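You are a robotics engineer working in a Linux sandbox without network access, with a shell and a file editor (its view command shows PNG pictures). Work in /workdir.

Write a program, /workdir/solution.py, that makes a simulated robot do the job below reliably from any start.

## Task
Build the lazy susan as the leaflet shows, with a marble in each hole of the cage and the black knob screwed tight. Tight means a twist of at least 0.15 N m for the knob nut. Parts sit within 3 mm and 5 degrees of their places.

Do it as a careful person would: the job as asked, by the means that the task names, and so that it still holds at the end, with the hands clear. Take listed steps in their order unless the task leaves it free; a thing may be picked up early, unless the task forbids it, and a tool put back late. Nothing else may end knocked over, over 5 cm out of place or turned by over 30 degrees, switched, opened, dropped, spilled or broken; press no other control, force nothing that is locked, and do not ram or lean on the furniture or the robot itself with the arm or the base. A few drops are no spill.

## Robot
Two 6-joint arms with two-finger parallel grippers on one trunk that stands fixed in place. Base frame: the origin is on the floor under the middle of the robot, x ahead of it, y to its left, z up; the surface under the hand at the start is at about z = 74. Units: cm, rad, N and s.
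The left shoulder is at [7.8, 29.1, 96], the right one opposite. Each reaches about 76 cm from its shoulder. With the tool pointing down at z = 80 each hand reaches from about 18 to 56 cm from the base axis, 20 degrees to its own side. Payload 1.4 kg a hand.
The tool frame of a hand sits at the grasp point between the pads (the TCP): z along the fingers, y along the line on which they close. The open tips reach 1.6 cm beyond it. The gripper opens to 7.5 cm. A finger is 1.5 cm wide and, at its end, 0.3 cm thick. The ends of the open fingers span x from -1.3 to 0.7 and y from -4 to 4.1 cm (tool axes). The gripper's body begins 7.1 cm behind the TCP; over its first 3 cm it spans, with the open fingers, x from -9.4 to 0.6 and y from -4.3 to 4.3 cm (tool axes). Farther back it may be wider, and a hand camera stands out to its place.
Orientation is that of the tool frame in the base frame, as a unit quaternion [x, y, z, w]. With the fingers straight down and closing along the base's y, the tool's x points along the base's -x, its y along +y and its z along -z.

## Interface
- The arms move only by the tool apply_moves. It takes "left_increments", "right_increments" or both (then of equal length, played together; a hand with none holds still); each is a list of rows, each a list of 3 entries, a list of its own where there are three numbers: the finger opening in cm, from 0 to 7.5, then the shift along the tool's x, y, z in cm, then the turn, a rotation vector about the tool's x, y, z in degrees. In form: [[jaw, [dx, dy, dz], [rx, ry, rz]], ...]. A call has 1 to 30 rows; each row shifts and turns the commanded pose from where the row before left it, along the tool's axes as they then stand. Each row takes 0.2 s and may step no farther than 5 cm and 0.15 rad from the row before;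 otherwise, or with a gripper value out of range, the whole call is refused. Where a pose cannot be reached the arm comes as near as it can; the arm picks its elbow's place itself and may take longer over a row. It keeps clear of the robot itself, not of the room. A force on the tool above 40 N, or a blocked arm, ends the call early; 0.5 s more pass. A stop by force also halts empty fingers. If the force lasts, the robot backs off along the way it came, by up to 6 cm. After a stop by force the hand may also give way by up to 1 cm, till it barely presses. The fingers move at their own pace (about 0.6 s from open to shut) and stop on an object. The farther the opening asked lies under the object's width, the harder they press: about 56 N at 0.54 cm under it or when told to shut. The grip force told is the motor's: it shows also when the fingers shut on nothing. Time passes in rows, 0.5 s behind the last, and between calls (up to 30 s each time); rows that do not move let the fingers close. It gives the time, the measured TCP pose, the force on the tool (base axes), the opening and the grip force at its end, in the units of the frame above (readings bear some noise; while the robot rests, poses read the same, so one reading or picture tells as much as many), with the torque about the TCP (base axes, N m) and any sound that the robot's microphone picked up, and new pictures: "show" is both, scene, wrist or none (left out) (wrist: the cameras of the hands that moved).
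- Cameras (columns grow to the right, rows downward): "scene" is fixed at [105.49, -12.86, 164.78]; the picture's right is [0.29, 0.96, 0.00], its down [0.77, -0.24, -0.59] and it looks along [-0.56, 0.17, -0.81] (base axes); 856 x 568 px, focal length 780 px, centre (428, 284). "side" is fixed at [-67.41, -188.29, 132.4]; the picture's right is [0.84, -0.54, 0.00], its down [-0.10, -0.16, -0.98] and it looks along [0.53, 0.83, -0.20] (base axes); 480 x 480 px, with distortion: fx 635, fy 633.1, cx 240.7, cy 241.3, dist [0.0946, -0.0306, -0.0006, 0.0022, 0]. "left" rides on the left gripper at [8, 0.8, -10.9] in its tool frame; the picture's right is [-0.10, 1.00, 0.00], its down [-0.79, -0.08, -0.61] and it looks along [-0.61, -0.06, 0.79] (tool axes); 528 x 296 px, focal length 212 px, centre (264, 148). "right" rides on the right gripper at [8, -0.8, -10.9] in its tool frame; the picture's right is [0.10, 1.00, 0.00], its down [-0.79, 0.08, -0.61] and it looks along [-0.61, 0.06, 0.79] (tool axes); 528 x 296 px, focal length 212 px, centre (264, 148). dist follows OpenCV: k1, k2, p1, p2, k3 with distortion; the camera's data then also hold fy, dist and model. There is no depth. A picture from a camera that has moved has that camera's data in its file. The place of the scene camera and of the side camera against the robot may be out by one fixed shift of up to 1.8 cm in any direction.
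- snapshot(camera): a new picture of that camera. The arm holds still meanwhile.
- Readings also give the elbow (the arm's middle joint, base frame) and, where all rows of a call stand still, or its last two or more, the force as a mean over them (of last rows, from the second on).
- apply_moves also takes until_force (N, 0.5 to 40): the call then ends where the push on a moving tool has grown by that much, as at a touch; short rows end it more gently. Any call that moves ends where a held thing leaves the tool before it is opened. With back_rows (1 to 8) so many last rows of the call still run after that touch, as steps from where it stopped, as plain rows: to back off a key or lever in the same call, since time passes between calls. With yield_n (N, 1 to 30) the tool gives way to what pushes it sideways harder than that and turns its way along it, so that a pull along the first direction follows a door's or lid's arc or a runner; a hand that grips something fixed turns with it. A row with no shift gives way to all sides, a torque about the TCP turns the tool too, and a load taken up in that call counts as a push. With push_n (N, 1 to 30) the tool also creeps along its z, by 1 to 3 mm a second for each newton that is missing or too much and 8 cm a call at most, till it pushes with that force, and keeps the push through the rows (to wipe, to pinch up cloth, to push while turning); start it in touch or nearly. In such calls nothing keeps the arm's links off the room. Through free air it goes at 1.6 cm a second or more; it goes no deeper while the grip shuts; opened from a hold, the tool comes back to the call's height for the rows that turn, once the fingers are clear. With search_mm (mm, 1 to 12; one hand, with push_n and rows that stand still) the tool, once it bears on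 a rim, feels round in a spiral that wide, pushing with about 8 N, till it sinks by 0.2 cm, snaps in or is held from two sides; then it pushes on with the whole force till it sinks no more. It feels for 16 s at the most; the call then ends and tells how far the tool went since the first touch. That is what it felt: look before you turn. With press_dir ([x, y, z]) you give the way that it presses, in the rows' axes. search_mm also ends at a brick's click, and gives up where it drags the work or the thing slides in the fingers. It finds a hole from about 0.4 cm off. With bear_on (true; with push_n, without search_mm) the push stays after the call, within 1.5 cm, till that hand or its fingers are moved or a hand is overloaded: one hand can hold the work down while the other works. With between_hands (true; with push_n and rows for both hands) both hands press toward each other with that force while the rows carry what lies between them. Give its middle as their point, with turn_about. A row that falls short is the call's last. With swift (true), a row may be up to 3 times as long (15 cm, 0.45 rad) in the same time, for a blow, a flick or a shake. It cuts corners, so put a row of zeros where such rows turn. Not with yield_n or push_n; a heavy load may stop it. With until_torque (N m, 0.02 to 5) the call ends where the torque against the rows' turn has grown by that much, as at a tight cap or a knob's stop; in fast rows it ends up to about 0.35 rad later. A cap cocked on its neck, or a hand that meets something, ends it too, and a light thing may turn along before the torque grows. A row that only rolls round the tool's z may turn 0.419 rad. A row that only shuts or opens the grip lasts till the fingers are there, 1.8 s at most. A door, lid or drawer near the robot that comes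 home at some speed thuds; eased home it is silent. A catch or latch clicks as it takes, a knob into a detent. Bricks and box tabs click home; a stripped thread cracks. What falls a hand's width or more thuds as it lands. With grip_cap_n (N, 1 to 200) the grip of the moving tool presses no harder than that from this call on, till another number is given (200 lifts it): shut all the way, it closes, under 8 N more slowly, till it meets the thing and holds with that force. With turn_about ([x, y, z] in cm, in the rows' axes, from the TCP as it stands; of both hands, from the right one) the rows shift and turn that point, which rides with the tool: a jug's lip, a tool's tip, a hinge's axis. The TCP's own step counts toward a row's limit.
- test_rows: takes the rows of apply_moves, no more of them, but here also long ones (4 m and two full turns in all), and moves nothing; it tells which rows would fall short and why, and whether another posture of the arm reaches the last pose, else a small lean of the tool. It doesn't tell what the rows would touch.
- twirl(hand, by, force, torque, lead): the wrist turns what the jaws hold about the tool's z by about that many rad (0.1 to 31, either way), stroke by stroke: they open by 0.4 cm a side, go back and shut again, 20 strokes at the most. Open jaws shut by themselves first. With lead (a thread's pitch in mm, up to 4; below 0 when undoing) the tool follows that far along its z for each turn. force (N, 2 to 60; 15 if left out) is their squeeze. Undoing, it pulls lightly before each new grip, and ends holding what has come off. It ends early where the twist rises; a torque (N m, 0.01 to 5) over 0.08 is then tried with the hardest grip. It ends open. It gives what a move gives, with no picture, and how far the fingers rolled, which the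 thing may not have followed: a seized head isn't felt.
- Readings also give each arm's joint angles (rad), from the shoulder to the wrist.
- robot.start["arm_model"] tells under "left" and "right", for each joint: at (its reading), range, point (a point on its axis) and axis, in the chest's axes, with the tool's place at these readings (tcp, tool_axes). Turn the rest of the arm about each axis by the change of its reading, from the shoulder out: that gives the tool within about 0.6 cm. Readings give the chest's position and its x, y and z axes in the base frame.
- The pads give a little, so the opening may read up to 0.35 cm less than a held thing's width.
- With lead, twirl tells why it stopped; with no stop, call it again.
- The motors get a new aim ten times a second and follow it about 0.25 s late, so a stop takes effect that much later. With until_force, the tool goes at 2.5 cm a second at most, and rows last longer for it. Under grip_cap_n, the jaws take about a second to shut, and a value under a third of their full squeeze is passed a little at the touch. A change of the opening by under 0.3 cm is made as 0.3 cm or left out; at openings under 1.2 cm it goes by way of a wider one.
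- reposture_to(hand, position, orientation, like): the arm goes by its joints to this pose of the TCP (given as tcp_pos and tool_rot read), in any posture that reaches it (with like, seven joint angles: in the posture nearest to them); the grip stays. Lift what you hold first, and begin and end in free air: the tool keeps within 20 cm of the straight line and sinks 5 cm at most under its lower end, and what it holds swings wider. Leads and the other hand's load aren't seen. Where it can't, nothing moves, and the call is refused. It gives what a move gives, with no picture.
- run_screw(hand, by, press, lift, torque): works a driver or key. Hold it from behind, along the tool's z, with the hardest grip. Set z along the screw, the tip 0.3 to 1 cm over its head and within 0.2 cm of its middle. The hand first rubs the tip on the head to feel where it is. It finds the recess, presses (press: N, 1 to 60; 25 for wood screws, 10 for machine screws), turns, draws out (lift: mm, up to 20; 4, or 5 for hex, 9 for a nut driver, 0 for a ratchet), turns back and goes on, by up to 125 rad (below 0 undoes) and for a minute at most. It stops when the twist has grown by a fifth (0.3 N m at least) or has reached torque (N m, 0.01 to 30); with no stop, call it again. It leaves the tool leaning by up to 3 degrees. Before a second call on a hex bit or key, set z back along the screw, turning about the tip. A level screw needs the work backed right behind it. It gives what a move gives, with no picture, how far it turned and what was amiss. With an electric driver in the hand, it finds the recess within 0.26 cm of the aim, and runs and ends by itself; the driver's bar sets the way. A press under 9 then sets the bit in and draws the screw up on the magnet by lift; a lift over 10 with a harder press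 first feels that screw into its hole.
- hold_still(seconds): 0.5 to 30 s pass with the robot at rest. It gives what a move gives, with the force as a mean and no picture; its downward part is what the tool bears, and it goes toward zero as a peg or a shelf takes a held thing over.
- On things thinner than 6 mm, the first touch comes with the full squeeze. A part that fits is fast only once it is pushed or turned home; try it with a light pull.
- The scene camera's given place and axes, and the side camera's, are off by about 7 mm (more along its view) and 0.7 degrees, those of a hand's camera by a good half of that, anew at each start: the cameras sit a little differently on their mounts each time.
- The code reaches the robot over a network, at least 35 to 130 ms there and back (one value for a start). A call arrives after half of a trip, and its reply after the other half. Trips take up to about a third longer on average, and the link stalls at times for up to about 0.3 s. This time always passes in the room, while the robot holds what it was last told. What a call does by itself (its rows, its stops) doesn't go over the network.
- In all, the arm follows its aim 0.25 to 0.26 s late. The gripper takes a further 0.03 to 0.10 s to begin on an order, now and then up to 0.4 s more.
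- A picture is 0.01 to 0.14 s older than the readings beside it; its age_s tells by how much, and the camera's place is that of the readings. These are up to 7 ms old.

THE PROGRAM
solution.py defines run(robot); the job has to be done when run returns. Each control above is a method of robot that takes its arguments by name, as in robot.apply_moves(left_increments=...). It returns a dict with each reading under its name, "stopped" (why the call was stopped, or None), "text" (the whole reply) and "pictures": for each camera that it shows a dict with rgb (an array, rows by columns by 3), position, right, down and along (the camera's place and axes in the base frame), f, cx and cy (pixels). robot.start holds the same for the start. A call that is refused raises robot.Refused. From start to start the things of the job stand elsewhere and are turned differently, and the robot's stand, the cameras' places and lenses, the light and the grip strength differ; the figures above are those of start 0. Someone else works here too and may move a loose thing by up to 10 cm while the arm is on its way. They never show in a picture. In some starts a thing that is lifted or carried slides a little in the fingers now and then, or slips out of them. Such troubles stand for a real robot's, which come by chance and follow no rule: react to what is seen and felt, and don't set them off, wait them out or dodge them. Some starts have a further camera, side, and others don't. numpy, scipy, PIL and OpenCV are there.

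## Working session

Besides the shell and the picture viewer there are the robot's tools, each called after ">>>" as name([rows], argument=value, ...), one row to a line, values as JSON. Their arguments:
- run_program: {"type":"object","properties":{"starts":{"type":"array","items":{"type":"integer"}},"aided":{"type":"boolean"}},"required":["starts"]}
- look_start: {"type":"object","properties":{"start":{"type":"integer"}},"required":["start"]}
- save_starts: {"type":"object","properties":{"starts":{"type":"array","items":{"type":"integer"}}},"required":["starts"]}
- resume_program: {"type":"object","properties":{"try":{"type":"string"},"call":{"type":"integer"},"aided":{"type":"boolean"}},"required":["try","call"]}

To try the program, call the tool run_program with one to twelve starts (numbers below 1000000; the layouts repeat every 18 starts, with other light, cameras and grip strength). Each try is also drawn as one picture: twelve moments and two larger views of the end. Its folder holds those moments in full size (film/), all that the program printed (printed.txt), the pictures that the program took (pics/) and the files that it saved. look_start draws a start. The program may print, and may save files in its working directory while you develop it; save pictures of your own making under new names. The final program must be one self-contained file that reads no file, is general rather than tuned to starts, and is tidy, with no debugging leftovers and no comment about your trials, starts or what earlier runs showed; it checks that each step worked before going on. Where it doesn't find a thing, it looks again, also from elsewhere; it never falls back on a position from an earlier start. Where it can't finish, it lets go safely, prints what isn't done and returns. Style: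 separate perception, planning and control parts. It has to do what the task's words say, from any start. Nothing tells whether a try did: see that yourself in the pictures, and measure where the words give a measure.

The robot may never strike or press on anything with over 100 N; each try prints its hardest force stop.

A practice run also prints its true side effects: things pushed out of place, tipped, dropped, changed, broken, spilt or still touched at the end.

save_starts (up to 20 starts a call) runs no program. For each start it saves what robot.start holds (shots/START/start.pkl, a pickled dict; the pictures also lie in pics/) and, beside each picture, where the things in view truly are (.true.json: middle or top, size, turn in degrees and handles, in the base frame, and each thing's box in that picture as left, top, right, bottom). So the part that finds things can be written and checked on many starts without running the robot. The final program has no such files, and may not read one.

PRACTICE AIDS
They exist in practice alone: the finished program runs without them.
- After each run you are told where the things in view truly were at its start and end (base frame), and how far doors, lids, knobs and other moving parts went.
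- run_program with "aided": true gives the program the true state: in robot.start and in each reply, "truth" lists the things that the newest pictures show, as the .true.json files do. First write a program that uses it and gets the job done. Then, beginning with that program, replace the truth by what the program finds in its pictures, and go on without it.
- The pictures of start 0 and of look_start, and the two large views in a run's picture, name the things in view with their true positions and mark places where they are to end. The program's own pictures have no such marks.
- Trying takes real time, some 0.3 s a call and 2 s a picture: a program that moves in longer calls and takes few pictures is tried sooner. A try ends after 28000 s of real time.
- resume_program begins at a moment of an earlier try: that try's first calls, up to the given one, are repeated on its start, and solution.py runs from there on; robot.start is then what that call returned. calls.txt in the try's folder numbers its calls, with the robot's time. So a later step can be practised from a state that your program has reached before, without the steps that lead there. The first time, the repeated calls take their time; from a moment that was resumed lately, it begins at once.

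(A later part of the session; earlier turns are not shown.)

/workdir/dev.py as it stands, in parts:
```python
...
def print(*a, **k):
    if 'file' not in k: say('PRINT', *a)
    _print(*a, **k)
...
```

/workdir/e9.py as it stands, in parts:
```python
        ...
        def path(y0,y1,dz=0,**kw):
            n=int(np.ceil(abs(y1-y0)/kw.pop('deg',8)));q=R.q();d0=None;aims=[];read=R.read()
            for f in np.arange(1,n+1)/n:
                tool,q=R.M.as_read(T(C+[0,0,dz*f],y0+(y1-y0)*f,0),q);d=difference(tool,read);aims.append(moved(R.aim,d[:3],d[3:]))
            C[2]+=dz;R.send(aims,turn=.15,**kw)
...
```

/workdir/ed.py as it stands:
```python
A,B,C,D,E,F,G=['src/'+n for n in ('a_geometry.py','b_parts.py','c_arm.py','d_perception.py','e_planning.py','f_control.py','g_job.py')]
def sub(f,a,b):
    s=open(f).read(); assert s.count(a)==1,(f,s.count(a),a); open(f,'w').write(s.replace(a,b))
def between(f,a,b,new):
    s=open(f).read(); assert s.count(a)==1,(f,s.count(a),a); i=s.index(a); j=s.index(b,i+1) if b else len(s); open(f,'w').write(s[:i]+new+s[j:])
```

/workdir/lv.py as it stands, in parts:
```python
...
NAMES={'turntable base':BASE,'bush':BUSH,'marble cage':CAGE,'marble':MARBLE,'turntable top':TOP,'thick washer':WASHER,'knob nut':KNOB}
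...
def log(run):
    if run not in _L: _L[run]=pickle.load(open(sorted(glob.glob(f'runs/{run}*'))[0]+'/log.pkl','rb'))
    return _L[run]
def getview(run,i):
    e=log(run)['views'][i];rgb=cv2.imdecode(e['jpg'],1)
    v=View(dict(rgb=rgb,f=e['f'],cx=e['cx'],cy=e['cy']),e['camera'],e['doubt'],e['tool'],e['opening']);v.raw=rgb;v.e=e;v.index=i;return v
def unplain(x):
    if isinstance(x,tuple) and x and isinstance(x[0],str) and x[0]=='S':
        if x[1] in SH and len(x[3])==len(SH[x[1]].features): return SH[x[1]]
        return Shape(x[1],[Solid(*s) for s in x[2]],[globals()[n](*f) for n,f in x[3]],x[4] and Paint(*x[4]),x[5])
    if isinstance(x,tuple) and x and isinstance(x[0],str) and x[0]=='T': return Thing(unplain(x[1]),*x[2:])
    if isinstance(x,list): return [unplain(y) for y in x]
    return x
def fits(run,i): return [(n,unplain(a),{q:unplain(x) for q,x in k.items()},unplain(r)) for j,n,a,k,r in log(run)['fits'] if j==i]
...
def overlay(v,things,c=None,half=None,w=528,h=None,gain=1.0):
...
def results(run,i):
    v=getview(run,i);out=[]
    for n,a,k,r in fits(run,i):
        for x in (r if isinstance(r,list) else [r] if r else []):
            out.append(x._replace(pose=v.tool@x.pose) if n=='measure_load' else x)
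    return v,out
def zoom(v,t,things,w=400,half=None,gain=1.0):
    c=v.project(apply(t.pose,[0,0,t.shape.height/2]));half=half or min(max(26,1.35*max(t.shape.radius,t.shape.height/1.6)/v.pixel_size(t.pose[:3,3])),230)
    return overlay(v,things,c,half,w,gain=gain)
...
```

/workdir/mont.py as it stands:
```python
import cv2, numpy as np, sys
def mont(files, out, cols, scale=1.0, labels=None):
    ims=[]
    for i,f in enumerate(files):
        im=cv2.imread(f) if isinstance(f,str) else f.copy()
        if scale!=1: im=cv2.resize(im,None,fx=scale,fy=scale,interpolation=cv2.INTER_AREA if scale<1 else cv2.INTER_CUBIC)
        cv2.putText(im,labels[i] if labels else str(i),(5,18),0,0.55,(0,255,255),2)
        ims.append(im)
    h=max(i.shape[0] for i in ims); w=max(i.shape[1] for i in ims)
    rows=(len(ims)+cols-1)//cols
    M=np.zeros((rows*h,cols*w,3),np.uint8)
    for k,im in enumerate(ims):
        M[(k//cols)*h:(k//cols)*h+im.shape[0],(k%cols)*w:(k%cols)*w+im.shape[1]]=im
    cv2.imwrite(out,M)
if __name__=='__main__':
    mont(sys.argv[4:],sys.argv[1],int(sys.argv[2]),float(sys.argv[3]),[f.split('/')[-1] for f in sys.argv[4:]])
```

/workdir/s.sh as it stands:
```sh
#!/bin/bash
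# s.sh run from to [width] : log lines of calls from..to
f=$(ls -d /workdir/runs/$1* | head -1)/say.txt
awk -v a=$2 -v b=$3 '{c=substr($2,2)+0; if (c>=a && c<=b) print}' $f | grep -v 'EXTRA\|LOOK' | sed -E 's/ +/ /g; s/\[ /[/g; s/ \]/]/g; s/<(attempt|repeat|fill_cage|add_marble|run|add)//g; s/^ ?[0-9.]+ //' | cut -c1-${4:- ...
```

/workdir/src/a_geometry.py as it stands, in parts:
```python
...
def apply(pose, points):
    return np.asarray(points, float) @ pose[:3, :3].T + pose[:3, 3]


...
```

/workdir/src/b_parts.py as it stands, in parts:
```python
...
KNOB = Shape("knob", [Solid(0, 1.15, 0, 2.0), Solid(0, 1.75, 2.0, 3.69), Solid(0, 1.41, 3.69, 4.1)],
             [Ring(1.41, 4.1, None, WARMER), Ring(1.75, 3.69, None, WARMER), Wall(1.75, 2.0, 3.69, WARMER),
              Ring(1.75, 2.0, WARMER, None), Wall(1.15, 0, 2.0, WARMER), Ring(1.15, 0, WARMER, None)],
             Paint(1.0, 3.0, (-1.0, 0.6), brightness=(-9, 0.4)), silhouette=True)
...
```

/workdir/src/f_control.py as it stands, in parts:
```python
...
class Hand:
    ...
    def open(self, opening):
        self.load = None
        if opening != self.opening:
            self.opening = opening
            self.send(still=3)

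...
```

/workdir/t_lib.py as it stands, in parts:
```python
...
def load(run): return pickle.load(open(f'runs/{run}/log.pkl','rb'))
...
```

>>> run_program(starts=[0,1,2,3], aided=true)

```text
start 0: the program ran to its end; ended at 940 s after 566 calls; force stops 0; side effects: none; picture: runs/018_start0/film.png
truly, at the start (base frame, cm): turntable base middle [58.5, 1.1, 78.8], turned 116.0 degrees; bush middle [65.5, -37.0, 77.3], turned -90.0 degrees; marble cage middle [62.0, -25.0, 75.6], turned -90.0 degrees; marble middle [39.0, -21.0, 75.1], turned -37.0 degrees; marble middle [50.5, -24.8, 75.9], turned 180.0 degrees; marble middle [46.9, -29.3, 76.2], turned 177.0 degrees; marble middle [46.4, -8.0, 75.1], turned -118.0 degrees; marble middle [45.7, -20.0, 75.9], turned 170.0 degrees; marble middle [37.2, -30.7, 75.1], turned 83.0 degrees; turntable top middle [54.4, 31.0, 76.2], turned -80.0 degrees; thick washer middle [58.0, -37.0, 75.0], turned -90.0 degrees; knob nut middle [44.1, -36.5, 76.6], turned 71.0 degrees; yellow t-shirt middle [51.7, -58.6, 76.3], its own corners (two of the hem, then the upper outer ends) [[53.7, -67.5, 74.2], [59.6, -60.5, 75.5], [60.5, -53.1, 75.1], [41.6, -62.1, 74.1]], the middle of its top edge [55.0, -47.9, 75.4], 24% lying open; turntable tray middle [54.4, 31.0, 74.7], turned -80.0 degrees; marble tray middle [56.5, -28.5, 75.0], turned -90.0 degrees
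truly, at the end (base frame, cm): turntable base middle [32.9, -0.3, 78.8], turned 116.0 degrees; bush middle [33.0, -0.3, 78.7], turned -31.0 degrees; marble cage middle [33.0, -0.3, 77.0], turned -46.0 degrees; marble middle [27.0, -1.9, 77.1], turned -28.0 degrees; marble middle [39.1, 1.3, 77.1], turned -158.0 degrees; marble middle [37.3, -4.8, 77.1], turned -159.0 degrees; marble middle [28.7, 4.2, 77.1], turned -91.0 degrees; marble middle [34.7, 5.7, 77.1], turned 163.0 degrees; marble middle [31.3, -6.1, 77.1], turned 144.0 degrees; turntable top middle [33.0, -0.4, 79.8], turned -132.0 degrees; thick washer middle [33.0, -0.4, 81.9], turned -31.0 degrees; knob nut middle [32.9, -0.3, 85.0], turned 122.0 degrees; turntable tray middle [54.4, 31.0, 74.7], turned -80.0 degrees; marble tray middle [56.5, -28.5, 75.0], turned -90.0 degrees; yellow t-shirt middle [51.7, -58.6, 76.3], its own corners (two of the hem, then the upper outer ends) [[53.7, -67.5, 74.2], [59.6, -60.5, 75.5], [60.5, -53.1, 75.1], [41.6, -62.1, 74.1]], the middle of its top edge [55.0, -47.9, 75.4], 24% lying open
truly, parts that move: brown carton left wall turns from 90 (shut) to 0 (open) degrees: 2 at the start, 2 to 2 on the way, 2 at the end; brown carton back bottom flap turns from 90 (shut) to 0 (open) degrees: 0 at the start, 0 to 0 on the way, 0 at the end; brown carton front bottom flap turns from 90 (shut) to 0 (open) degrees: 0 at the start, 0 to 0 on the way, 0 at the end; brown carton left bottom flap turns from 90 (shut) to 0 (open) degrees: 0 at the start, 0 to 0 on the way, 0 at the end; brown carton right bottom flap turns from 90 (shut) to 0 (open) degrees: -0 at the start, -0 to -0 on the way, -0 at the end; brown carton back wall turns from 90 (shut) to 0 (open) degrees: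 178 at the start, 178 to 178 on the way, 178 at the end
Trying again: the knob is no longer where it was.
Trying again: the knob doesn't stand on the bolt.
Trying again: the knob doesn't stand on the bolt.
Trying again: the knob doesn't stand on the bolt.
Trying again: the knob doesn't stand on the bolt.
Stopped: 5 attempts weren't enough. Not done: the knob screwed tight.

start 1: the program ran to its end; ended at 1292 s after 731 calls; force stops 0; side effects: none; picture: runs/018_start1/film.png
truly, at the start (base frame, cm): turntable base middle [57.0, -15.5, 78.8], turned -13.0 degrees; bush middle [65.5, -52.0, 77.3], turned -90.0 degrees; marble cage middle [62.0, -40.0, 75.6], turned -90.0 degrees; marble middle [46.5, -34.7, 76.2], turned 140.0 degrees; marble middle [50.5, -39.8, 75.9], turned 180.0 degrees; marble middle [26.8, -47.5, 75.1], turned -53.0 degrees; marble middle [39.6, -31.2, 75.1], turned 158.0 degrees; marble middle [27.0, -34.2, 75.1], turned 49.0 degrees; marble middle [45.6, -46.5, 76.2], turned 98.0 degrees; turntable top middle [54.4, 12.7, 76.2], turned -94.0 degrees; thick washer middle [58.0, -52.0, 75.0], turned -90.0 degrees; knob nut middle [41.5, -57.1, 76.0], turned 119.0 degrees; turntable tray middle [54.4, 12.7, 74.7], turned -94.0 degrees; marble tray middle [56.5, -43.5, 75.0], turned -90.0 degrees; yellow t-shirt middle [51.7, -73.7, 76.3], its own corners (two of the hem, then the upper outer ends) [[53.7, -82.5, 74.2], [59.6, -75.5, 75.5], [60.5, -68.1, 75.1], [41.6, -77.1, 74.1]], the middle of its top edge [55.0, -62.9, 75.4], 24% lying open
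truly, at the end (base frame, cm): turntable base middle [30.5, -5.4, 78.8], turned -14.0 degrees; bush middle [30.5, -5.4, 78.7], turned -32.0 degrees; marble cage middle [30.5, -5.3, 77.0], turned -31.0 degrees; marble middle [35.8, -8.7, 77.1], turned 106.0 degrees; marble middle [30.7, 0.9, 77.1], turned -131.0 degrees; marble middle [30.5, -11.5, 77.1], turned -6.0 degrees; marble middle [25.2, -8.3, 77.1], turned -166.0 degrees; marble middle [25.3, -2.0, 77.1], turned 56.0 degrees; marble middle [36.0, -2.5, 77.1], turned 172.0 degrees; turntable top middle [30.5, -5.5, 79.8], turned -133.0 degrees; thick washer middle [30.5, -5.4, 81.9], turned -28.0 degrees; knob nut middle [30.5, -5.4, 84.4], turned -66.0 degrees; marble tray middle [56.5, -43.6, 75.0], turned -90.0 degrees; turntable tray middle [54.4, 12.7, 74.7], turned -94.0 degrees
The lazy susan is built.

start 2: the program ran to its end; ended at 1121 s after 673 calls; force stops 0; side effects: none; picture: runs/018_start2/film.png
truly, at the start (base frame, cm): turntable base middle [54.6, -2.6, 78.8], turned 75.0 degrees; bush middle [65.5, -42.0, 77.3], turned -90.0 degrees; marble cage middle [62.0, -30.0, 75.6], turned -90.0 degrees; marble middle [50.5, -29.8, 75.9], turned 26.0 degrees; marble middle [34.3, -21.1, 75.1], turned 138.0 degrees; marble middle [44.0, -36.3, 76.2], turned -2.0 degrees; marble middle [45.7, -25.0, 75.9], turned 180.0 degrees; marble middle [45.7, -29.8, 75.9], turned 60.0 degrees; marble middle [43.9, -42.3, 75.7], turned -169.0 degrees; turntable top middle [54.3, 26.8, 76.2], turned -84.0 degrees; thick washer middle [58.0, -42.0, 75.0], turned -90.0 degrees; knob nut middle [25.7, -32.9, 76.0], turned -84.0 degrees; turntable tray middle [54.3, 26.8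, 74.7], turned -84.0 degrees; yellow t-shirt middle [51.7, -63.7, 76.3], its own corners (two of the hem, then the upper outer ends) [[53.7, -72.5, 74.2], [59.6, -65.5, 75.5], [60.5, -58.1, 75.1], [41.6, -67.1, 74.1]], the middle of its top edge [55.0, -52.9, 75.4], 24% lying open; marble tray middle [56.5, -33.5, 75.0], turned -90.0 degrees
truly, at the end (base frame, cm): turntable base middle [29.5, 1.5, 78.8], turned 76.0 degrees; bush middle [29.5, 1.6, 78.7], turned -25.0 degrees; marble cage middle [29.5, 1.6, 77.0], turned -38.0 degrees; marble middle [28.7, -4.5, 77.1], turned 58.0 degrees; marble middle [35.2, 3.9, 77.1], turned 125.0 degrees; marble middle [23.7, -0.7, 77.1], turned 35.0 degrees; marble middle [30.3, 7.7, 77.1], turned 173.0 degrees; marble middle [34.4, -2.2, 77.1], turned 106.0 degrees; marble middle [24.6, 5.5, 77.1], turned -105.0 degrees; turntable top middle [29.4, 1.6, 79.8], turned -129.0 degrees; thick washer middle [29.5, 1.5, 81.9], turned -24.0 degrees; knob nut middle [29.5, 1.5, 84.9], turned 158.0 degrees; turntable tray middle [54.3, 26.8, 74.7], turned -84.0 degrees; marble tray middle [56.5, -33.5, 75.0], turned -90.0 degrees
Trying again: the knob doesn't stand on the bolt.
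Stopped: no knob is to be found within reach. Not done: the knob screwed tight.

start 3: the program ran to its end; ended at 1236 s after 748 calls; force stops 0; side effects: none; picture: runs/018_start3/film.png
truly, at the start (base frame, cm): turntable base middle [54.8, 4.0, 78.8], turned -92.0 degrees; bush middle [65.5, -32.0, 77.3], turned -90.0 degrees; marble cage middle [62.0, -20.0, 75.6], turned -90.0 degrees; marble middle [48.3, -6.1, 75.1], turned 22.0 degrees; marble middle [39.0, -21.1, 75.1], turned 83.0 degrees; marble middle [34.7, -27.4, 75.1], turned 162.0 degrees; marble middle [49.8, -20.2, 76.2], turned -67.0 degrees; marble middle [45.7, -19.8, 75.9], turned 180.0 degrees; marble middle [52.0, -31.4, 75.7], turned 81.0 degrees; turntable top middle [54.9, 34.2, 76.2], turned -90.0 degrees; thick washer middle [58.0, -32.0, 75.0], turned -90.0 degrees; knob nut middle [43.8, -31.5, 76.6], turned -10.0 degrees; yellow t-shirt middle [51.7, -53.7, 76.3], its own corners (two of the hem, then the upper outer ends) [[53.7, -62.5, 74.2], [59.6, -55.5, 75.5], [60.5, -48.1, 75.1], [41.6, -57.1, 74.1]], the middle of its top edge [55.0, -42.9, 75.4], 24% lying open; turntable tray middle [54.9, 34.2, 74.7], turned -90.0 degrees; marble tray middle [56.5, -23.5, 75.0], turned -90.0 degrees
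truly, at the end (base frame, cm): turntable base middle [30.9, -0.6, 78.8], turned -91.0 degrees; bush middle [31.0, -0.6, 78.7], turned -36.0 degrees; marble cage middle [31.0, -0.6, 77.0], turned -50.0 degrees; marble middle [24.9, -1.8, 77.1], turned 79.0 degrees; marble middle [34.9, -5.4, 77.1], turned 108.0 degrees; marble middle [33.2, 5.2, 77.1], turned -150.0 degrees; marble middle [27.1, 4.3, 77.1], turned -64.0 degrees; marble middle [37.2, 0.6, 77.1], turned -135.0 degrees; marble middle [28.9, -6.4, 77.1], turned 148.0 degrees; turntable top middle [31.0, -0.5, 79.8], turned -149.0 degrees; thick washer middle [31.0, -0.6, 81.9], turned -100.0 degrees; knob nut middle [30.9, -0.6, 84.4], turned 51.0 degrees; turntable tray middle [54.9, 34.2, 74.7], turned -90.0 degrees; marble tray middle [56.5, -23.5, 75.0], turned -90.0 degrees; yellow t-shirt middle [51.7, -53.7, 76.3], its own corners (two of the hem, then the upper outer ends) [[53.7, -62.5, 74.2], [59.6, -55.5, 75.5], [60.5, -48.1, 75.1], [41.6, -57.1, 74.1]], the middle of its top edge [55.0, -42.9, 75.4], 24% lying open
Trying again: the marble doesn't sit right in the fingers.
Trying again: the washer is no longer where it was.
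The lazy susan is built.
```

```bash
cd /workdir; for d in $(ls -d runs/* | tail -4); do echo $d; grep 'PRINT\|END\|Error\|EXTRA' $d/say.txt | cut -c1-220 | head -20; done
```

```text
runs/018_start0
 767.1 c471 PRINT Trying again: the knob is no longer where it was.
 850.0 c524 PRINT Trying again: the knob doesn't stand on the bolt.
 865.4 c531 PRINT Trying again: the knob doesn't stand on the bolt.
 900.8 c548 PRINT Trying again: the knob doesn't stand on the bolt.
 935.9 c565 PRINT Trying again: the knob doesn't stand on the bolt.
 935.9 c565 PRINT Stopped: 5 attempts weren't enough. Not done: the knob screwed tight.
 939.6 c566 END real 1647 cpu 51 views 106
runs/018_start1
 118.5 c65 EXTRA right hand out of reach, approached as far as the arm can: row 5 (row 5: the arm would meet the robot's body; short by 0.8 cm and 0.052 rad)
 372.6 c202 EXTRA the right tool went since the first touch: [0.27, -0.37, 0.04]
 827.4 c495 EXTRA the right tool went since the first touch: [0.27, 0.3, -2.18] | stopped in row 1 (right hand): it sank and bears again, or is held from two sides; the commanded pose is now the measured one
1278.5 c723 EXTRA stopped in row 4 (right hand): the torque grew by the amount asked; the commanded pose is now the measured one
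1288.3 c730 PRINT The lazy susan is built.
1291.9 c731 END real 2838 cpu 56 views 116
runs/018_start2
 824.9 c524 EXTRA the right tool went since the first touch: [0.0, -0.06, -0.34]
 994.4 c615 PRINT Trying again: the knob doesn't stand on the bolt.
1117.4 c672 PRINT Stopped: no knob is to be found within reach. Not done: the knob screwed tight.
1121.2 c673 END real 1934 cpu 65 views 125
runs/018_start3
 558.8 c353 PRINT Trying again: the marble doesn't sit right in the fingers.
 746.0 c477 PRINT Trying again: the washer is no longer where it was.
1232.0 c747 PRINT The lazy susan is built.
1235.5 c748 END real 2648 cpu 56 views 121
```

```bash
cd /workdir
./s.sh 018_start0 466 566 150 | grep 'FIT\|PRINT' | awk '{k=$1 $3 $4 $5 $6; if ($6=="NONE" && k==p) next; p=k; print}' | head -50;  ./s.sh 018_start2 520 625 150 | grep 'FIT\|PRINT'| awk '{k=$1 $3 $4 $5 $6; if ($6=="NONE" && k==p) next; p=k; print}' | tail -14
```

```text
c468 FIT 90 find_again knob [42.12 -36.35 74.18] sup 0.95 sd [0.05 0.02 0.15] err [-1.97 0.15 -0.37] tilt 0/0.0 0.0s
c471 FIT 91 recognise knob NONE
c471 PRINT Trying again: the knob is no longer where it was.
c475 FIT 92 scan knob [46. -35.31 74.22] sup 1.00 sd [0.09 0.03 0.17] err [-1.9 0.09 -0.33] tilt 0/0.2 0.1s
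c475 FIT 92 find_again knob [46. -35.31 74.22] sup 1.00 sd [0.09 0.03 0.17] err [-1.9 0.09 -0.33] tilt 0/0.2 0.1s
c477 FIT 93 find_again knob [45.93 -35.09 74.14] sup 1.00 sd [0.05 0.02 0.15] err [-1.96 0.31 -0.41] tilt 0/0.1 0.0s
c480 FIT 94 recognise knob [46.02 -35.41 74.17] sup 0.98 sd [0.04 0.03 0.09] err [-1.88 -0.01 -0.38] tilt 0/0.2 0.0s
c489 FIT 95 find_again assembly [31.2 -0.16 73.91] sup 0.71 sd [0.01 0.01 0.02] err [-1.79 0.14 -0.09] tilt 0/0.0 0.0s
c489 FIT 95 measure_load knob [31.32 -0.03 85.96] sup 1.00 sd [0.02 0.03 0.05] err [-1.78 0.27 -0.29] tilt 0/0.2 moved [0.09 0.01 -0.07] [0.14 0.14 -0
c513 FIT 96 recognise knob [31.22 -0.16 82.93] sup 0.88 sd [0.02 0.03 0.06] err [-1.68 0.12 -0.22] tilt 0/0.6 0.0s
c513 FIT 96 recognise assembly [31.21 -0.18 73.87] sup 0.75 sd [0. 0.01 0.02] err [-1.68 0.1 -0.13] tilt 0/0.2 0.0s
c524 FIT 97 recognise knob NONE
c524 PRINT Trying again: the knob doesn't stand on the bolt.
c526 FIT 98 find_again assembly [31.35 -0.16 74.] sup 0.76 sd [0.01 0.01 0.02] err [-1.55 0.14 0.] tilt 0/0.0 0.0s
c526 FIT 98 recognise knob [31.4 -0.05 82.91] sup 0.61 sd [0.05 0.07 0.11] err [-1.51 0.24 -0.14] tilt 0/0.3 0.0s
c526 FIT 98 recognise knob NONE
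c531 FIT 99 recognise knob [31.56 -1.28 84.26] sup 0.56 sd [0.02 0.03 0.05] err [-1.35 -0.96 1.21] tilt 0/0.7 0.0s
c531 FIT 99 recognise assembly [31.32 -0.12 73.96] sup 0.73 sd [0. 0.01 0.02] err [-1.58 0.15 -0.04] tilt 0/0.3 0.0s
c531 PRINT Trying again: the knob doesn't stand on the bolt.
c533 FIT 100 find_again assembly [31.39 -0.2 73.97] sup 0.77 sd [0.01 0.01 0.02] err [-1.52 0.12 -0.03] tilt 0/0.2 0.0s
c533 FIT 100 recognise knob [31.36 -0.15 82.98] sup 0.78 sd [0.04 0.05 0.08] err [-1.54 0.15 -0.07] tilt 0/0.0 0.0s
c533 FIT 100 recognise knob [31.33 -0.18 83.03] sup 0.79 sd [0.04 0.05 0.08] err [-1.57 0.12 -0.02] tilt 0/0.1 0.0s
c538 FIT 101 recognise knob [31.39 -0.61 83.41] sup 0.67 sd [0.02 0.03 0.06] err [-1.52 -0.28 0.36] tilt 0/0.7 0.0s
c538 FIT 101 recognise assembly [31.31 -0.17 73.92] sup 0.76 sd [0.01 0.01 0.02] err [-1.6 0.11 -0.08] tilt 0/0.2 0.0s
c548 FIT 102 recognise knob NONE
c548 PRINT Trying again: the knob doesn't stand on the bolt.
c550 FIT 103 find_again assembly [31.36 -0.13 73.98] sup 0.76 sd [0.01 0.01 0.02] err [-1.54 0.17 -0.02] tilt 0/0.0 0.0s
c550 FIT 103 recognise knob NONE
c550 FIT 103 recognise knob [31.35 -0.12 82.99] sup 0.80 sd [0.04 0.06 0.08] err [-1.56 0.17 -0.06] tilt 0/0.2 0.0s
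c555 FIT 104 recognise knob [31.33 -0.45 83.25] sup 0.62 sd [0.03 0.04 0.06] err [-1.57 -0.13 0.2] tilt 0/0.4 0.0s
c555 FIT 104 recognise assembly [31.28 -0.12 73.94] sup 0.74 sd [0. 0.01 0.02] err [-1.61 0.16 -0.06] tilt 0/0.3 0.0s
c565 FIT 105 recognise knob NONE
c565 PRINT Trying again: the knob doesn't stand on the bolt.
c565 PRINT Stopped: 5 attempts weren't enough. Not done: the knob screwed tight.
c564 FIT 96 recognise assembly [30.01 0.7 74.12] sup 0.75 sd [0. 0.01 0.02] err [0.39 -0.84 0.12] tilt 0/0.5 0.0s
c574 FIT 97 recognise knob [29.95 0.55 83.1] sup 0.75 sd [0.02 0.04 0.05] err [0.44 -0.97 0.15] tilt 0/0.6 0.0s
c574 FIT 97 recognise assembly [29.93 0.71 74.13] sup 0.80 sd [0. 0.01 0.02] err [0.42 -0.83 0.13] tilt 0/0.5 0.0s
c584 FIT 98 recognise knob [30.02 0.5 83.12] sup 0.75 sd [0.02 0.04 0.05] err [0.51 -1.02 0.17] tilt 0/0.6 0.0s
c584 FIT 98 recognise assembly [29.96 0.73 74.14] sup 0.74 sd [0. 0.01 0.02] err [0.46 -0.81 0.14] tilt 0/0.5 0.0s
c595 FIT 99 recognise knob [29.98 0.47 83.06] sup 0.71 sd [0.02 0.04 0.06] err [0.47 -1.04 0.21] tilt 0/0.6 0.0s
c595 FIT 99 recognise assembly [29.94 0.69 74.1] sup 0.78 sd [0. 0.01 0.02] err [0.43 -0.85 0.1] tilt 0/0.5 0.0s
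c605 FIT 100 recognise knob [30. 0.49 83.] sup 0.76 sd [0.02 0.04 0.05] err [0.48 -1.02 0.15] tilt 0/0.7 0.0s
c605 FIT 100 recognise assembly [29.95 0.7 74.11] sup 0.78 sd [0. 0.01 0.02] err [0.44 -0.84 0.11] tilt 0/0.5 0.0s
c615 FIT 101 recognise knob NONE
c615 PRINT Trying again: the knob doesn't stand on the bolt.
c617 FIT 102 find_again assembly [29.98 0.63 74.1] sup 0.74 sd [0.01 0.01 0.02] err [0.5 -0.87 0.1] tilt 0/0.3 0.0s
c617 FIT 102 recognise knob NONE
c620 FIT 103 find_again knob NONE
```

```bash
cd /workdir && cat > t9.py <<'EOF'
from lv import *
ims=[];labs=[]
for s in sys.argv[2:]:
    run,i=s.split(':');i=int(i);v=getview(run,i)
    f=[x for x in fits(run,i) if x[1][0].shape is KNOB][0];t=f[3] or f[1][0]
    for g,ts in ((1,[t]),(.55,[])): ims.append(zoom(v,t,ts,320,half=48,gain=g));labs.append(s[-9:])
mont(ims,'v/lv.png',int(sys.argv[1]),1,labs)
EOF
python t9.py 4 018_start0:96 018_start0:97 018_start0:98 018_start0:99 018_start2:100 018_start2:101 018_start2:102 018_start1:100
```

```text
(no output)
```

View /workdir/v/lv.png

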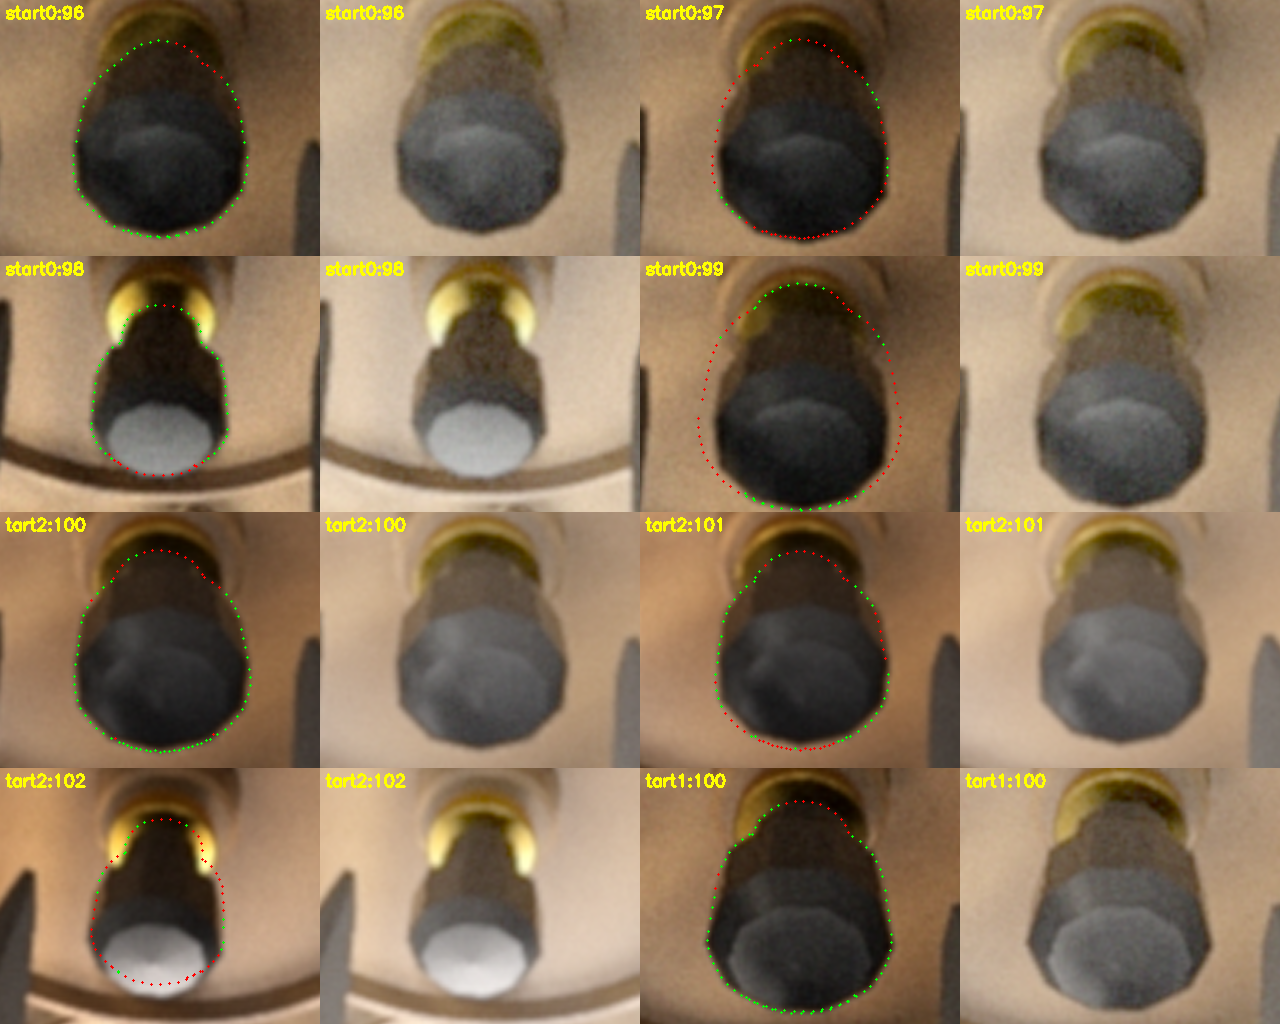

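```bash
cd /workdir && cat > st.py <<'EOF'
"""z error and support of near fits, by part and stage"""
from lv import *
import collections,os
rows=collections.defaultdict(list)
for d in [d for p in sys.argv[1:] for d in sorted(glob.glob(f'runs/{p}*'))]:
    run=os.path.basename(d);L=pickle.load(open(d+'/log.pkl','rb'))
    for j,n,a,k,r in L['fits']:
        e=L['views'][j];a=unplain(a);r=unplain(r)
        if n=='scan' or not e['truth']: continue
        sh=a[0].shape;key=(sh.name+(str(len(sh.solids)) if sh.name=='assembly' else ''),n[:7],e['tag'].split('<')[0][:9])
        if not r: rows[key].append((np.nan,np.nan));continue
        P=e['tool']@r.pose if n=='measure_load' else r.pose
        nm={v.name:k for k,v in NAMES.items()}.get(sh.name,'turntable base');h=9.6 if sh.name=='assembly' else sh.height
        ts=[t for t in e['truth'] if t['name']==nm]
        if not ts: continue
        c=apply(P,[0,0,h/2]);t=min(ts,key=lambda t:np.linalg.norm(c-t['centre']))
        rows[key].append((P[2,3]-(t['centre'][2]-t['size'][2]/2) if nm!='marble' else c[2]-t['centre'][2],r.support))
for k,v in sorted(rows.items()):
    v=np.array(v);ok=v[~np.isnan(v[:,0])]
    if len(ok): print('%-32s n %3d none %2d dz %5.2f sd %.2f [%5.2f %5.2f] sup %.2f min %.2f'%(' '.join(k),len(v),len(v)-len(ok),ok[:,0].mean(),ok[:,0].std(),ok[:,0].min(),ok[:,0].max(),np.median(ok[:,1]),ok[:,1].min()))
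    else: print(k,'all none',len(v))
EOF
python st.py 018
```

```text
assembly2 find_ag go_over_s      n   4 none  0 dz  0.04 sd 0.04 [-0.03  0.08] sup 0.98 min 0.86
assembly3 find_ag go_over_s      n   4 none  0 dz  0.11 sd 0.06 [ 0.01  0.16] sup 0.98 min 0.92
assembly3 find_ag line_up        n   5 none  0 dz -0.07 sd 0.07 [-0.16 -0.01] sup 0.99 min 0.99
assembly3 find_ag preview        n   4 none  0 dz -0.03 sd 0.06 [-0.09  0.06] sup 1.00 min 0.99
assembly5 find_ag go_over_s      n  58 none  0 dz  0.11 sd 0.08 [-0.16  0.23] sup 0.85 min 0.70
assembly5 find_ag line_up        n   4 none  0 dz  0.01 sd 0.08 [-0.12  0.06] sup 0.86 min 0.85
assembly5 find_ag preview        n   4 none  0 dz  0.03 sd 0.11 [-0.12  0.18] sup 0.87 min 0.86
assembly8 find_ag go_over_s      n   4 none  0 dz  0.05 sd 0.07 [-0.06  0.10] sup 0.79 min 0.74
assembly9 find_ag go_over_s      n  10 none  0 dz  0.02 sd 0.06 [-0.09  0.10] sup 0.77 min 0.71
assembly9 recogni regrip_kn      n  51 none  0 dz  0.05 sd 0.05 [-0.13  0.14] sup 0.81 min 0.73
base find_ag calibrate           n 104 none  0 dz  0.05 sd 0.25 [-0.43  1.88] sup 0.93 min 0.72
base find_ag inspect             n   4 none  0 dz  0.06 sd 0.15 [-0.21  0.17] sup 0.99 min 0.94
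base recogni grasp               n   4 none  0 dz  0.13 sd 0.20 [-0.17  0.37] sup 0.98 min 0.91
bush find_ag inspect             n   4 none  0 dz -0.09 sd 0.15 [-0.35  0.03] sup 0.91 min 0.80
bush measure go_over_s           n   4 none  0 dz  0.11 sd 0.03 [ 0.07  0.15] sup 0.94 min 0.81
bush recogni attempt             n  36 none 24 dz  0.16 sd 0.26 [-0.24  0.60] sup 0.91 min 0.89
bush recogni grasp               n   4 none  0 dz  0.06 sd 0.19 [-0.26  0.23] sup 0.87 min 0.80
cage find_ag inspect             n   4 none  0 dz  0.04 sd 0.15 [-0.21  0.15] sup 0.99 min 0.95
cage measure line_up             n   5 none  0 dz  0.19 sd 0.07 [ 0.11  0.28] sup 0.89 min 0.87
cage recogni attempt             n  36 none 19 dz  0.13 sd 0.08 [-0.02  0.21] sup 0.94 min 0.78
cage recogni grasp               n   4 none  0 dz  0.08 sd 0.15 [-0.17  0.19] sup 0.94 min 0.93
knob find_ag inspect             n  12 none  6 dz -0.21 sd 0.17 [-0.41  0.05] sup 0.97 min 0.91
knob measure go_over_s           n   4 none  0 dz -0.03 sd 0.23 [-0.29  0.34] sup 0.89 min 0.61
knob recogni go_over_s           n  12 none  4 dz  0.01 sd 0.11 [-0.14  0.17] sup 0.74 min 0.61
knob recogni grasp               n   5 none  1 dz -0.13 sd 0.15 [-0.38  0.00] sup 0.93 min 0.82
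knob recogni regrip_kn           n  55 none  4 dz  0.07 sd 0.21 [-0.22  1.21] sup 0.81 min 0.56
marble find_ag inspect           n  25 none  0 dz -0.18 sd 0.29 [-0.60  0.50] sup 1.00 min 0.87
marble measure go_over_s         n  25 none  1 dz -0.03 sd 0.19 [-0.30  0.44] sup 0.84 min 0.47
marble recogni grasp             n  25 none  0 dz -0.10 sd 0.21 [-0.39  0.45] sup 1.00 min 0.93
top find_ag inspect              n   4 none  0 dz -0.03 sd 0.15 [-0.23  0.14] sup 0.89 min 0.87
top measure line_up              n   4 none  0 dz  0.11 sd 0.10 [-0.03  0.24] sup 0.91 min 0.83
top recogni attempt              n  24 none 16 dz  0.06 sd 0.05 [-0.01  0.12] sup 0.85 min 0.78
top recogni grasp                n   4 none  0 dz -0.01 sd 0.16 [-0.20  0.23] sup 0.92 min 0.83
washer find_ag inspect           n   6 none  0 dz -0.15 sd 0.14 [-0.40  0.04] sup 0.98 min 0.97
washer measure go_over_s         n   4 none  0 dz  0.03 sd 0.08 [-0.11  0.09] sup 1.00 min 0.91
washer recogni attempt           n  15 none  3 dz  0.04 sd 0.18 [-0.25  0.36] sup 0.98 min 0.91
washer recogni grasp             n   5 none  1 dz -0.13 sd 0.15 [-0.36  0.01] sup 1.00 min 1.00
```

```bash
cd /workdir && ./s.sh 018_start1 193 215 150 | sed 's/ \. r / /'| cut -c1-140; echo;  ./s.sh 018_start3 346 354 150 | grep 'FIT\|PRINT\|shut'; ./s.sh 018_start3 470 485 150 | grep 'FIT\|PRINT'
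```

```text
c193 settle<thread n 2 p [29.98 -6.27 84.39] yt 45 24 lag [-0.21 0.39 -0.59] F [1.3 1. -2.1] Tz 0.02 w 3.63 
c194 settle<thread n 2 p [29.97 -6.14 84.43] yt 45 24 lag [-0.25 0.43 -0.62] F [-0.6 -2. -3.2] Tz 0.03 w 3.63 
c195 advance<thread n 2 p [30.07 -6.11 84.35] yt 45 24 lag [-0.18 0.48 -0.45] F [-3.2 -3.4 -1.2] Tz -0.02 w 3.63 
c196 advance<thread n 2 p [30.03 -6.11 84.16] yt 45 24 lag [-0.17 0.53 -0.39] F [0.2 -1.1 2.1] Tz 0.03 w 3.63 
c197 advance<thread n 2 p [30.01 -6.12 84.1] yt 45 24 lag [-0.17 0.58 -0.2] F [1.3 0.7 9.7] Tz 0.01 w 3.63 
c198 advance<thread n 2 p [30.12 -6.18 84.05] yt 45 24 lag [-0.04 0.55 -0.] F [-0.4 -0.5 14.4] Tz -0.05 w 3.63 
c199 ease<thread n 2 p [30.13 -6.16 84.12] yt 45 24 lag [-0.03 0.57 -0.23] F [-0.2 1.6 5.5] Tz -0.01 w 3.63 
c200 ease<thread n 2 p [30.12 -6.14 84.13] yt 45 24 lag [-0.05 0.6 -0.31] F [-0.4 0.3 5.2] Tz -0.02 w 3.63 
c201 ease<thread n 2 p [30.11 -6.12 84.14] yt 45 24 lag [-0.06 0.62 -0.38] F [-0.4 0.7 2.1] Tz 0.01 w 3.63 
c202 feel_for_hole<thread n 1 p [30.17 -6.51 84.1] yt 45 29 lag [0.03 0.22 -0.36] F [4.8 2. 5.7] Tz 0.01 w 3.63 the right tool went since th
c203 feel_for_hole<thread n 1 p [30.17 -6.51 84.1] yt 45 29 lag [0. 0. 0.] F [4.5 1.9 6.1] Tz 0.07 w 3.63 
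c204 move<thread n 7 p [28.88 -7.61 86.63] yt 45 25 lag [-1.31 -1.11 -1.09] F [1. -0.7 -5.6] Tz 0.07 w 3.63 
c205 travel<line_up<thread n 4 p [30.19 -6.16 87.91] yt 45 24 lag [-1.14 -1.09 -1.18] F [-3.7 -5.1 -1.7] Tz 0.07 w 3.63 
c206 . l look<look<line_up n 1 p [27.15 27.18 96.78] yt -78 22 lag [0.09 0.1 -0.16] F [0.6 0.2 0.2] Tz 0.01 w 7.5 
c206 FIT 53 find_again assembly [29.96 -6.63 73.99] sup 0.99 sd [0.02 0.13 0.09] err [-0.53 -1.04 -0.01] tilt 0/0.2 0.0s
c207 look<look<line_up n 1 p [30.24 -6.1 87.96] yt 45 24 lag [-1.08 -1.04 -1.13] F [-2.4 -3.4 -1.2] Tz 0.07 w 3.63 
c207 FIT 54 measure_load cage [30.42 -5.93 85.51] sup 0.88 sd [0. 0. 0.] err [-0.46 -0.41 0.11] tilt 2/1.5 moved [0.05 -0. -0.02] [-1.06 1.5
c208 settle<thread n 2 p [29.63 -6.57 87.26] yt 45 24 lag [-1.46 -1.4 -1.27] F [4.3 3.1 -0.8] Tz 0.08 w 3.63 
c209 settle<thread n 2 p [30.02 -6.29 87.35] yt 44 25 lag [-1.44 -1.5 -1.3] F [-4. -2.2 -1.2] Tz 0.04 w 3.63 
c210 advance<thread n 3 p [30.03 -6.1 87.04] yt 45 26 lag [-1.41 -1.39 -1.1] F [0. -0.3 1.9] Tz 0.06 w 3.63 
c211 advance<thread n 3 p [29.94 -6.19 86.59] yt 45 26 lag [-1.48 -1.42 -1.05] F [0.2 -0.9 1.6] Tz 0.11 w 3.63 
c212 advance<thread n 3 p [29.85 -6.15 85.96] yt 45 26 lag [-1.61 -1.37 -1.18] F [0.3 -1.3 1.6] Tz 0.08 w 3.63 
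c213 advance<thread n 3 p [29.99 -6.24 85.53] yt 45 26 lag [-1.57 -1.44 -1.12] F [0.6 1.5 1.2] Tz -0.01 w 3.63 
c214 advance<thread n 3 p [30. -6.18 84.96] yt 45 26 lag [-1.58 -1.41 -1.19] F [-1.2 -0.5 0.7] Tz -0.03 w 3.63 
c215 advance<thread n 3 p [29.99 -6.32 84.58] yt 45 26 lag [-1.59 -1.54 -1.08] F [-0.5 0.3 2.] Tz -0.04 w 3.63 

c350 . r shut<grasp<fetch n 3 p [50.83 -32.03 76.93] yt -2 0 lag [-0.19 0.21 -0.31] F [-6.6 0.9 1.3] Tz 0.01 w 2.09 
c353 FIT 73 find_again assembly [30.15 -0.95 74.1] sup 0.85 sd [0.01 0.01 0.03] err [-0.82 -0.28 0.1] tilt 0/0.5 0.1s
c353 FIT 73 measure_load marble NONE
c353 PRINT Trying again: the marble doesn't sit right in the fingers.
c470 FIT 89 recognise top [30.01 -0.84 78.32] sup 0.84 sd [0.01 0.01 0.02] err [-1.1 -0.24 0.01] tilt 0/0.3 0.0s
c470 FIT 89 recognise top [30. -0.84 78.32] sup 0.84 sd [0.01 0.01 0.02] err [-1.1 -0.24 0.01] tilt 0/0.3 0.0s
c470 FIT 89 recognise top NONE
c470 FIT 89 recognise top NONE
c470 FIT 89 recognise top NONE
c470 FIT 89 recognise top NONE
c474 FIT 90 find_again washer [57.34 -32.34 74.39] sup 0.98 sd [0.1 0.01 0.16] err [-0.66 -0.34 -0.16] tilt 0/0.1 0.0s
c477 FIT 91 recognise washer NONE
c477 PRINT Trying again: the washer is no longer where it was.
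c483 FIT 92 recognise washer NONE
c483 FIT 92 recognise washer NONE
c483 FIT 92 recognise washer NONE
```

```bash
cd /workdir && for s in 0 1 2 3; do echo start $s; grep 'FIT' runs/018_start$s/say.txt | grep -v 'NONE\|scan\|marble\|base \[' | awk '{c=substr($2,2)+0; if ($5!="recognise" && c<530) print}' | sed -E 's/ +/ /g; s/\[ /[/g; s/ \]/]/g; s/^ ?[0-9.]+ //; s/sd \[[^]]*\] //; s/ [0-9.]+s$//; s/FIT //; s/find_again/f/; s/measure_load/LOAD/' | grep -B2 'LOAD cage\|LOAD top' | grep -v '^--' | cut -c1-150; done; grep EXTRA runs/018_start*/say.txt | cut -c1-250; grep -n 'c202\|c203' runs/018_start1/calls.txt | head; sed -n '200,204p' runs/018_start1/calls.txt | cut -c1-300
```

```text
start 0
c166 49 f cage [59.97 -24.99 74.39] sup 1.00 err [-2.03 0.01 -0.21] tilt 0/0.0
c177 51 f assembly [31.17 -0.57 73.99] sup 0.99 err [-1.73 -0.19 -0.01] tilt 0/0.2
c178 52 LOAD cage [30.88 -0.32 85.72] sup 0.89 err [-1.71 0.18 0.12] tilt 1/0.6 moved [-0.09 -0.01 0.05] [-0.32 0.16 -0.33]
c375 81 f top [52.97 31.5 74.68] sup 0.89 err [-1.44 0.49 -0.04] tilt 0/0.5
c388 83 f assembly [31.21 0.27 74.06] sup 0.87 err [-1.69 0.56 0.06] tilt 0/0.1
c389 84 LOAD top [31.37 0.3 86.07] sup 0.90 err [-2.03 0.31 -0.14] tilt 0/0.4 moved [0.04 0.01 -0.01] [-0.01 -0.47 0.]
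start 1
c172 49 f cage [61.28 -40.7 74.75] sup 0.95 err [-0.72 -0.69 0.15] tilt 0/0.3
c183 51 f assembly [30.01 -6.5 73.97] sup 0.99 err [-0.58 -1.02 -0.03] tilt 0/0.3
c184 52 LOAD cage [29.52 -6.33 84.04] sup 0.89 err [-0.43 -0.51 0.24] tilt 4/3.5 moved [-0.01 0. -0.01] [-0.11 -0.13 -0.03]
c206 53 f assembly [29.96 -6.63 73.99] sup 0.99 err [-0.53 -1.04 -0.01] tilt 0/0.2
c207 54 LOAD cage [30.42 -5.93 85.51] sup 0.88 err [-0.46 -0.41 0.11] tilt 2/1.5 moved [0.05 -0. -0.02] [-1.06 1.55 -2.48]
c413 83 f top [53.76 12.3 74.49] sup 0.87 err [-0.64 -0.4 -0.23] tilt 0/0.1
c424 85 f assembly [30.26 -5.79 74.04] sup 0.85 err [-0.34 -0.29 0.04] tilt 0/0.1
c425 86 LOAD top [30.22 -5.63 85.74] sup 0.93 err [-0.66 -0.35 0.13] tilt 1/1.1 moved [-0.01 -0.01 -0.02] [0.02 -0.17 0.]
start 2
c175 49 f cage [62.61 -30.67 74.66] sup 1.00 err [0.61 -0.67 0.06] tilt 0/0.1
c191 51 f assembly [29.81 0.11 73.84] sup 1.00 err [0.31 -1.32 -0.16] tilt 0/0.4
c192 52 LOAD cage [29.97 0.72 86.3] sup 0.92 err [0.38 -1. 0.2] tilt 1/1.0 moved [-0.08 0.02 0.08] [-0.37 0.09 0.]
c400 81 f top [54.6 25.8 74.37] sup 0.89 err [0.3 -0.99 -0.34] tilt 0/0.1
c411 83 f assembly [29.96 0.74 74.06] sup 0.86 err [0.35 -0.76 0.06] tilt 0/0.1
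c412 84 LOAD top [29.85 0.53 86.07] sup 0.91 err [0.25 -0.76 -0.04] tilt 0/0.2 moved [0.01 -0.01 -0.] [0.1 0.06 -0.01]
start 3
c175 49 f cage [61.07 -20.39 74.75] sup 0.98 err [-0.93 -0.38 0.15] tilt 0/0.4
c187 51 f assembly [29.92 -1.52 73.84] sup 1.00 err [-1.08 -0.84 -0.16] tilt 0/0.3
c188 52 LOAD cage [30.36 -0.92 86.08] sup 0.87 err [-0.83 -0.42 0.28] tilt 1/0.7 moved [-0.05 0.01 0.01] [-0.28 -0.37 -0.02]
c428 85 f top [54.22 34.06 74.74] sup 0.91 err [-0.68 -0.14 0.03] tilt 0/0.2
c440 87 f assembly [30.2 -0.47 73.88] sup 0.85 err [-0.81 0.25 -0.12] tilt 0/0.2
c441 88 LOAD top [30.2 -0.91 85.98] sup 0.83 err [-1.08 -0.2 0.06] tilt 1/0.7 moved [0.08 -0.01 0.12] [0.18 -0.11 -0.03]
runs/018_start1/say.txt: 118.5 c65 EXTRA right hand out of reach, approached as far as the arm can: row 5 (row 5: the arm would meet the robot's body; short by 0.8 cm and 0.052 rad)
runs/018_start1/say.txt: 372.6 c202 EXTRA the right tool went since the first touch: [0.27, -0.37, 0.04]
runs/018_start1/say.txt: 827.4 c495 EXTRA the right tool went since the first touch: [0.27, 0.3, -2.18] | stopped in row 1 (right hand): it sank and bears again, or is held from two sides; the commanded pose is now the measured one
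runs/018_start1/say.txt:1278.5 c723 EXTRA stopped in row 4 (right hand): the torque grew by the amount asked; the commanded pose is now the measured one
runs/018_start2/say.txt: 824.9 c524 EXTRA the right tool went since the first touch: [0.0, -0.06, -0.34]
200 354.3 s apply_moves
201 355.3 s apply_moves
202 372.6 s apply_moves
203 373.4 s apply_moves
204 375.5 s apply_moves
```

```bash
cd /workdir && python - <<'EOF'
from lv import *
ims=[];labs=[]
v=getview('018_start3',73);f=[x for x in fits('018_start3',73) if x[0]=='measure_load'][0];t=f[1][0];t=t._replace(pose=v.tool@t.pose)
ims+=[zoom(v,t,[t],400,half=40),zoom(v,t,[],400,half=40,gain=.6)]
for i in (90,91):
    v,ts=results('018_start3',i);ims.append(overlay(v,ts or [fits('018_start3',i)[0][1][0]],w=560))
mont(ims,'v/lv.png',2,1,['73','73','90','91'])
EOF
```

```text
(no output)
```

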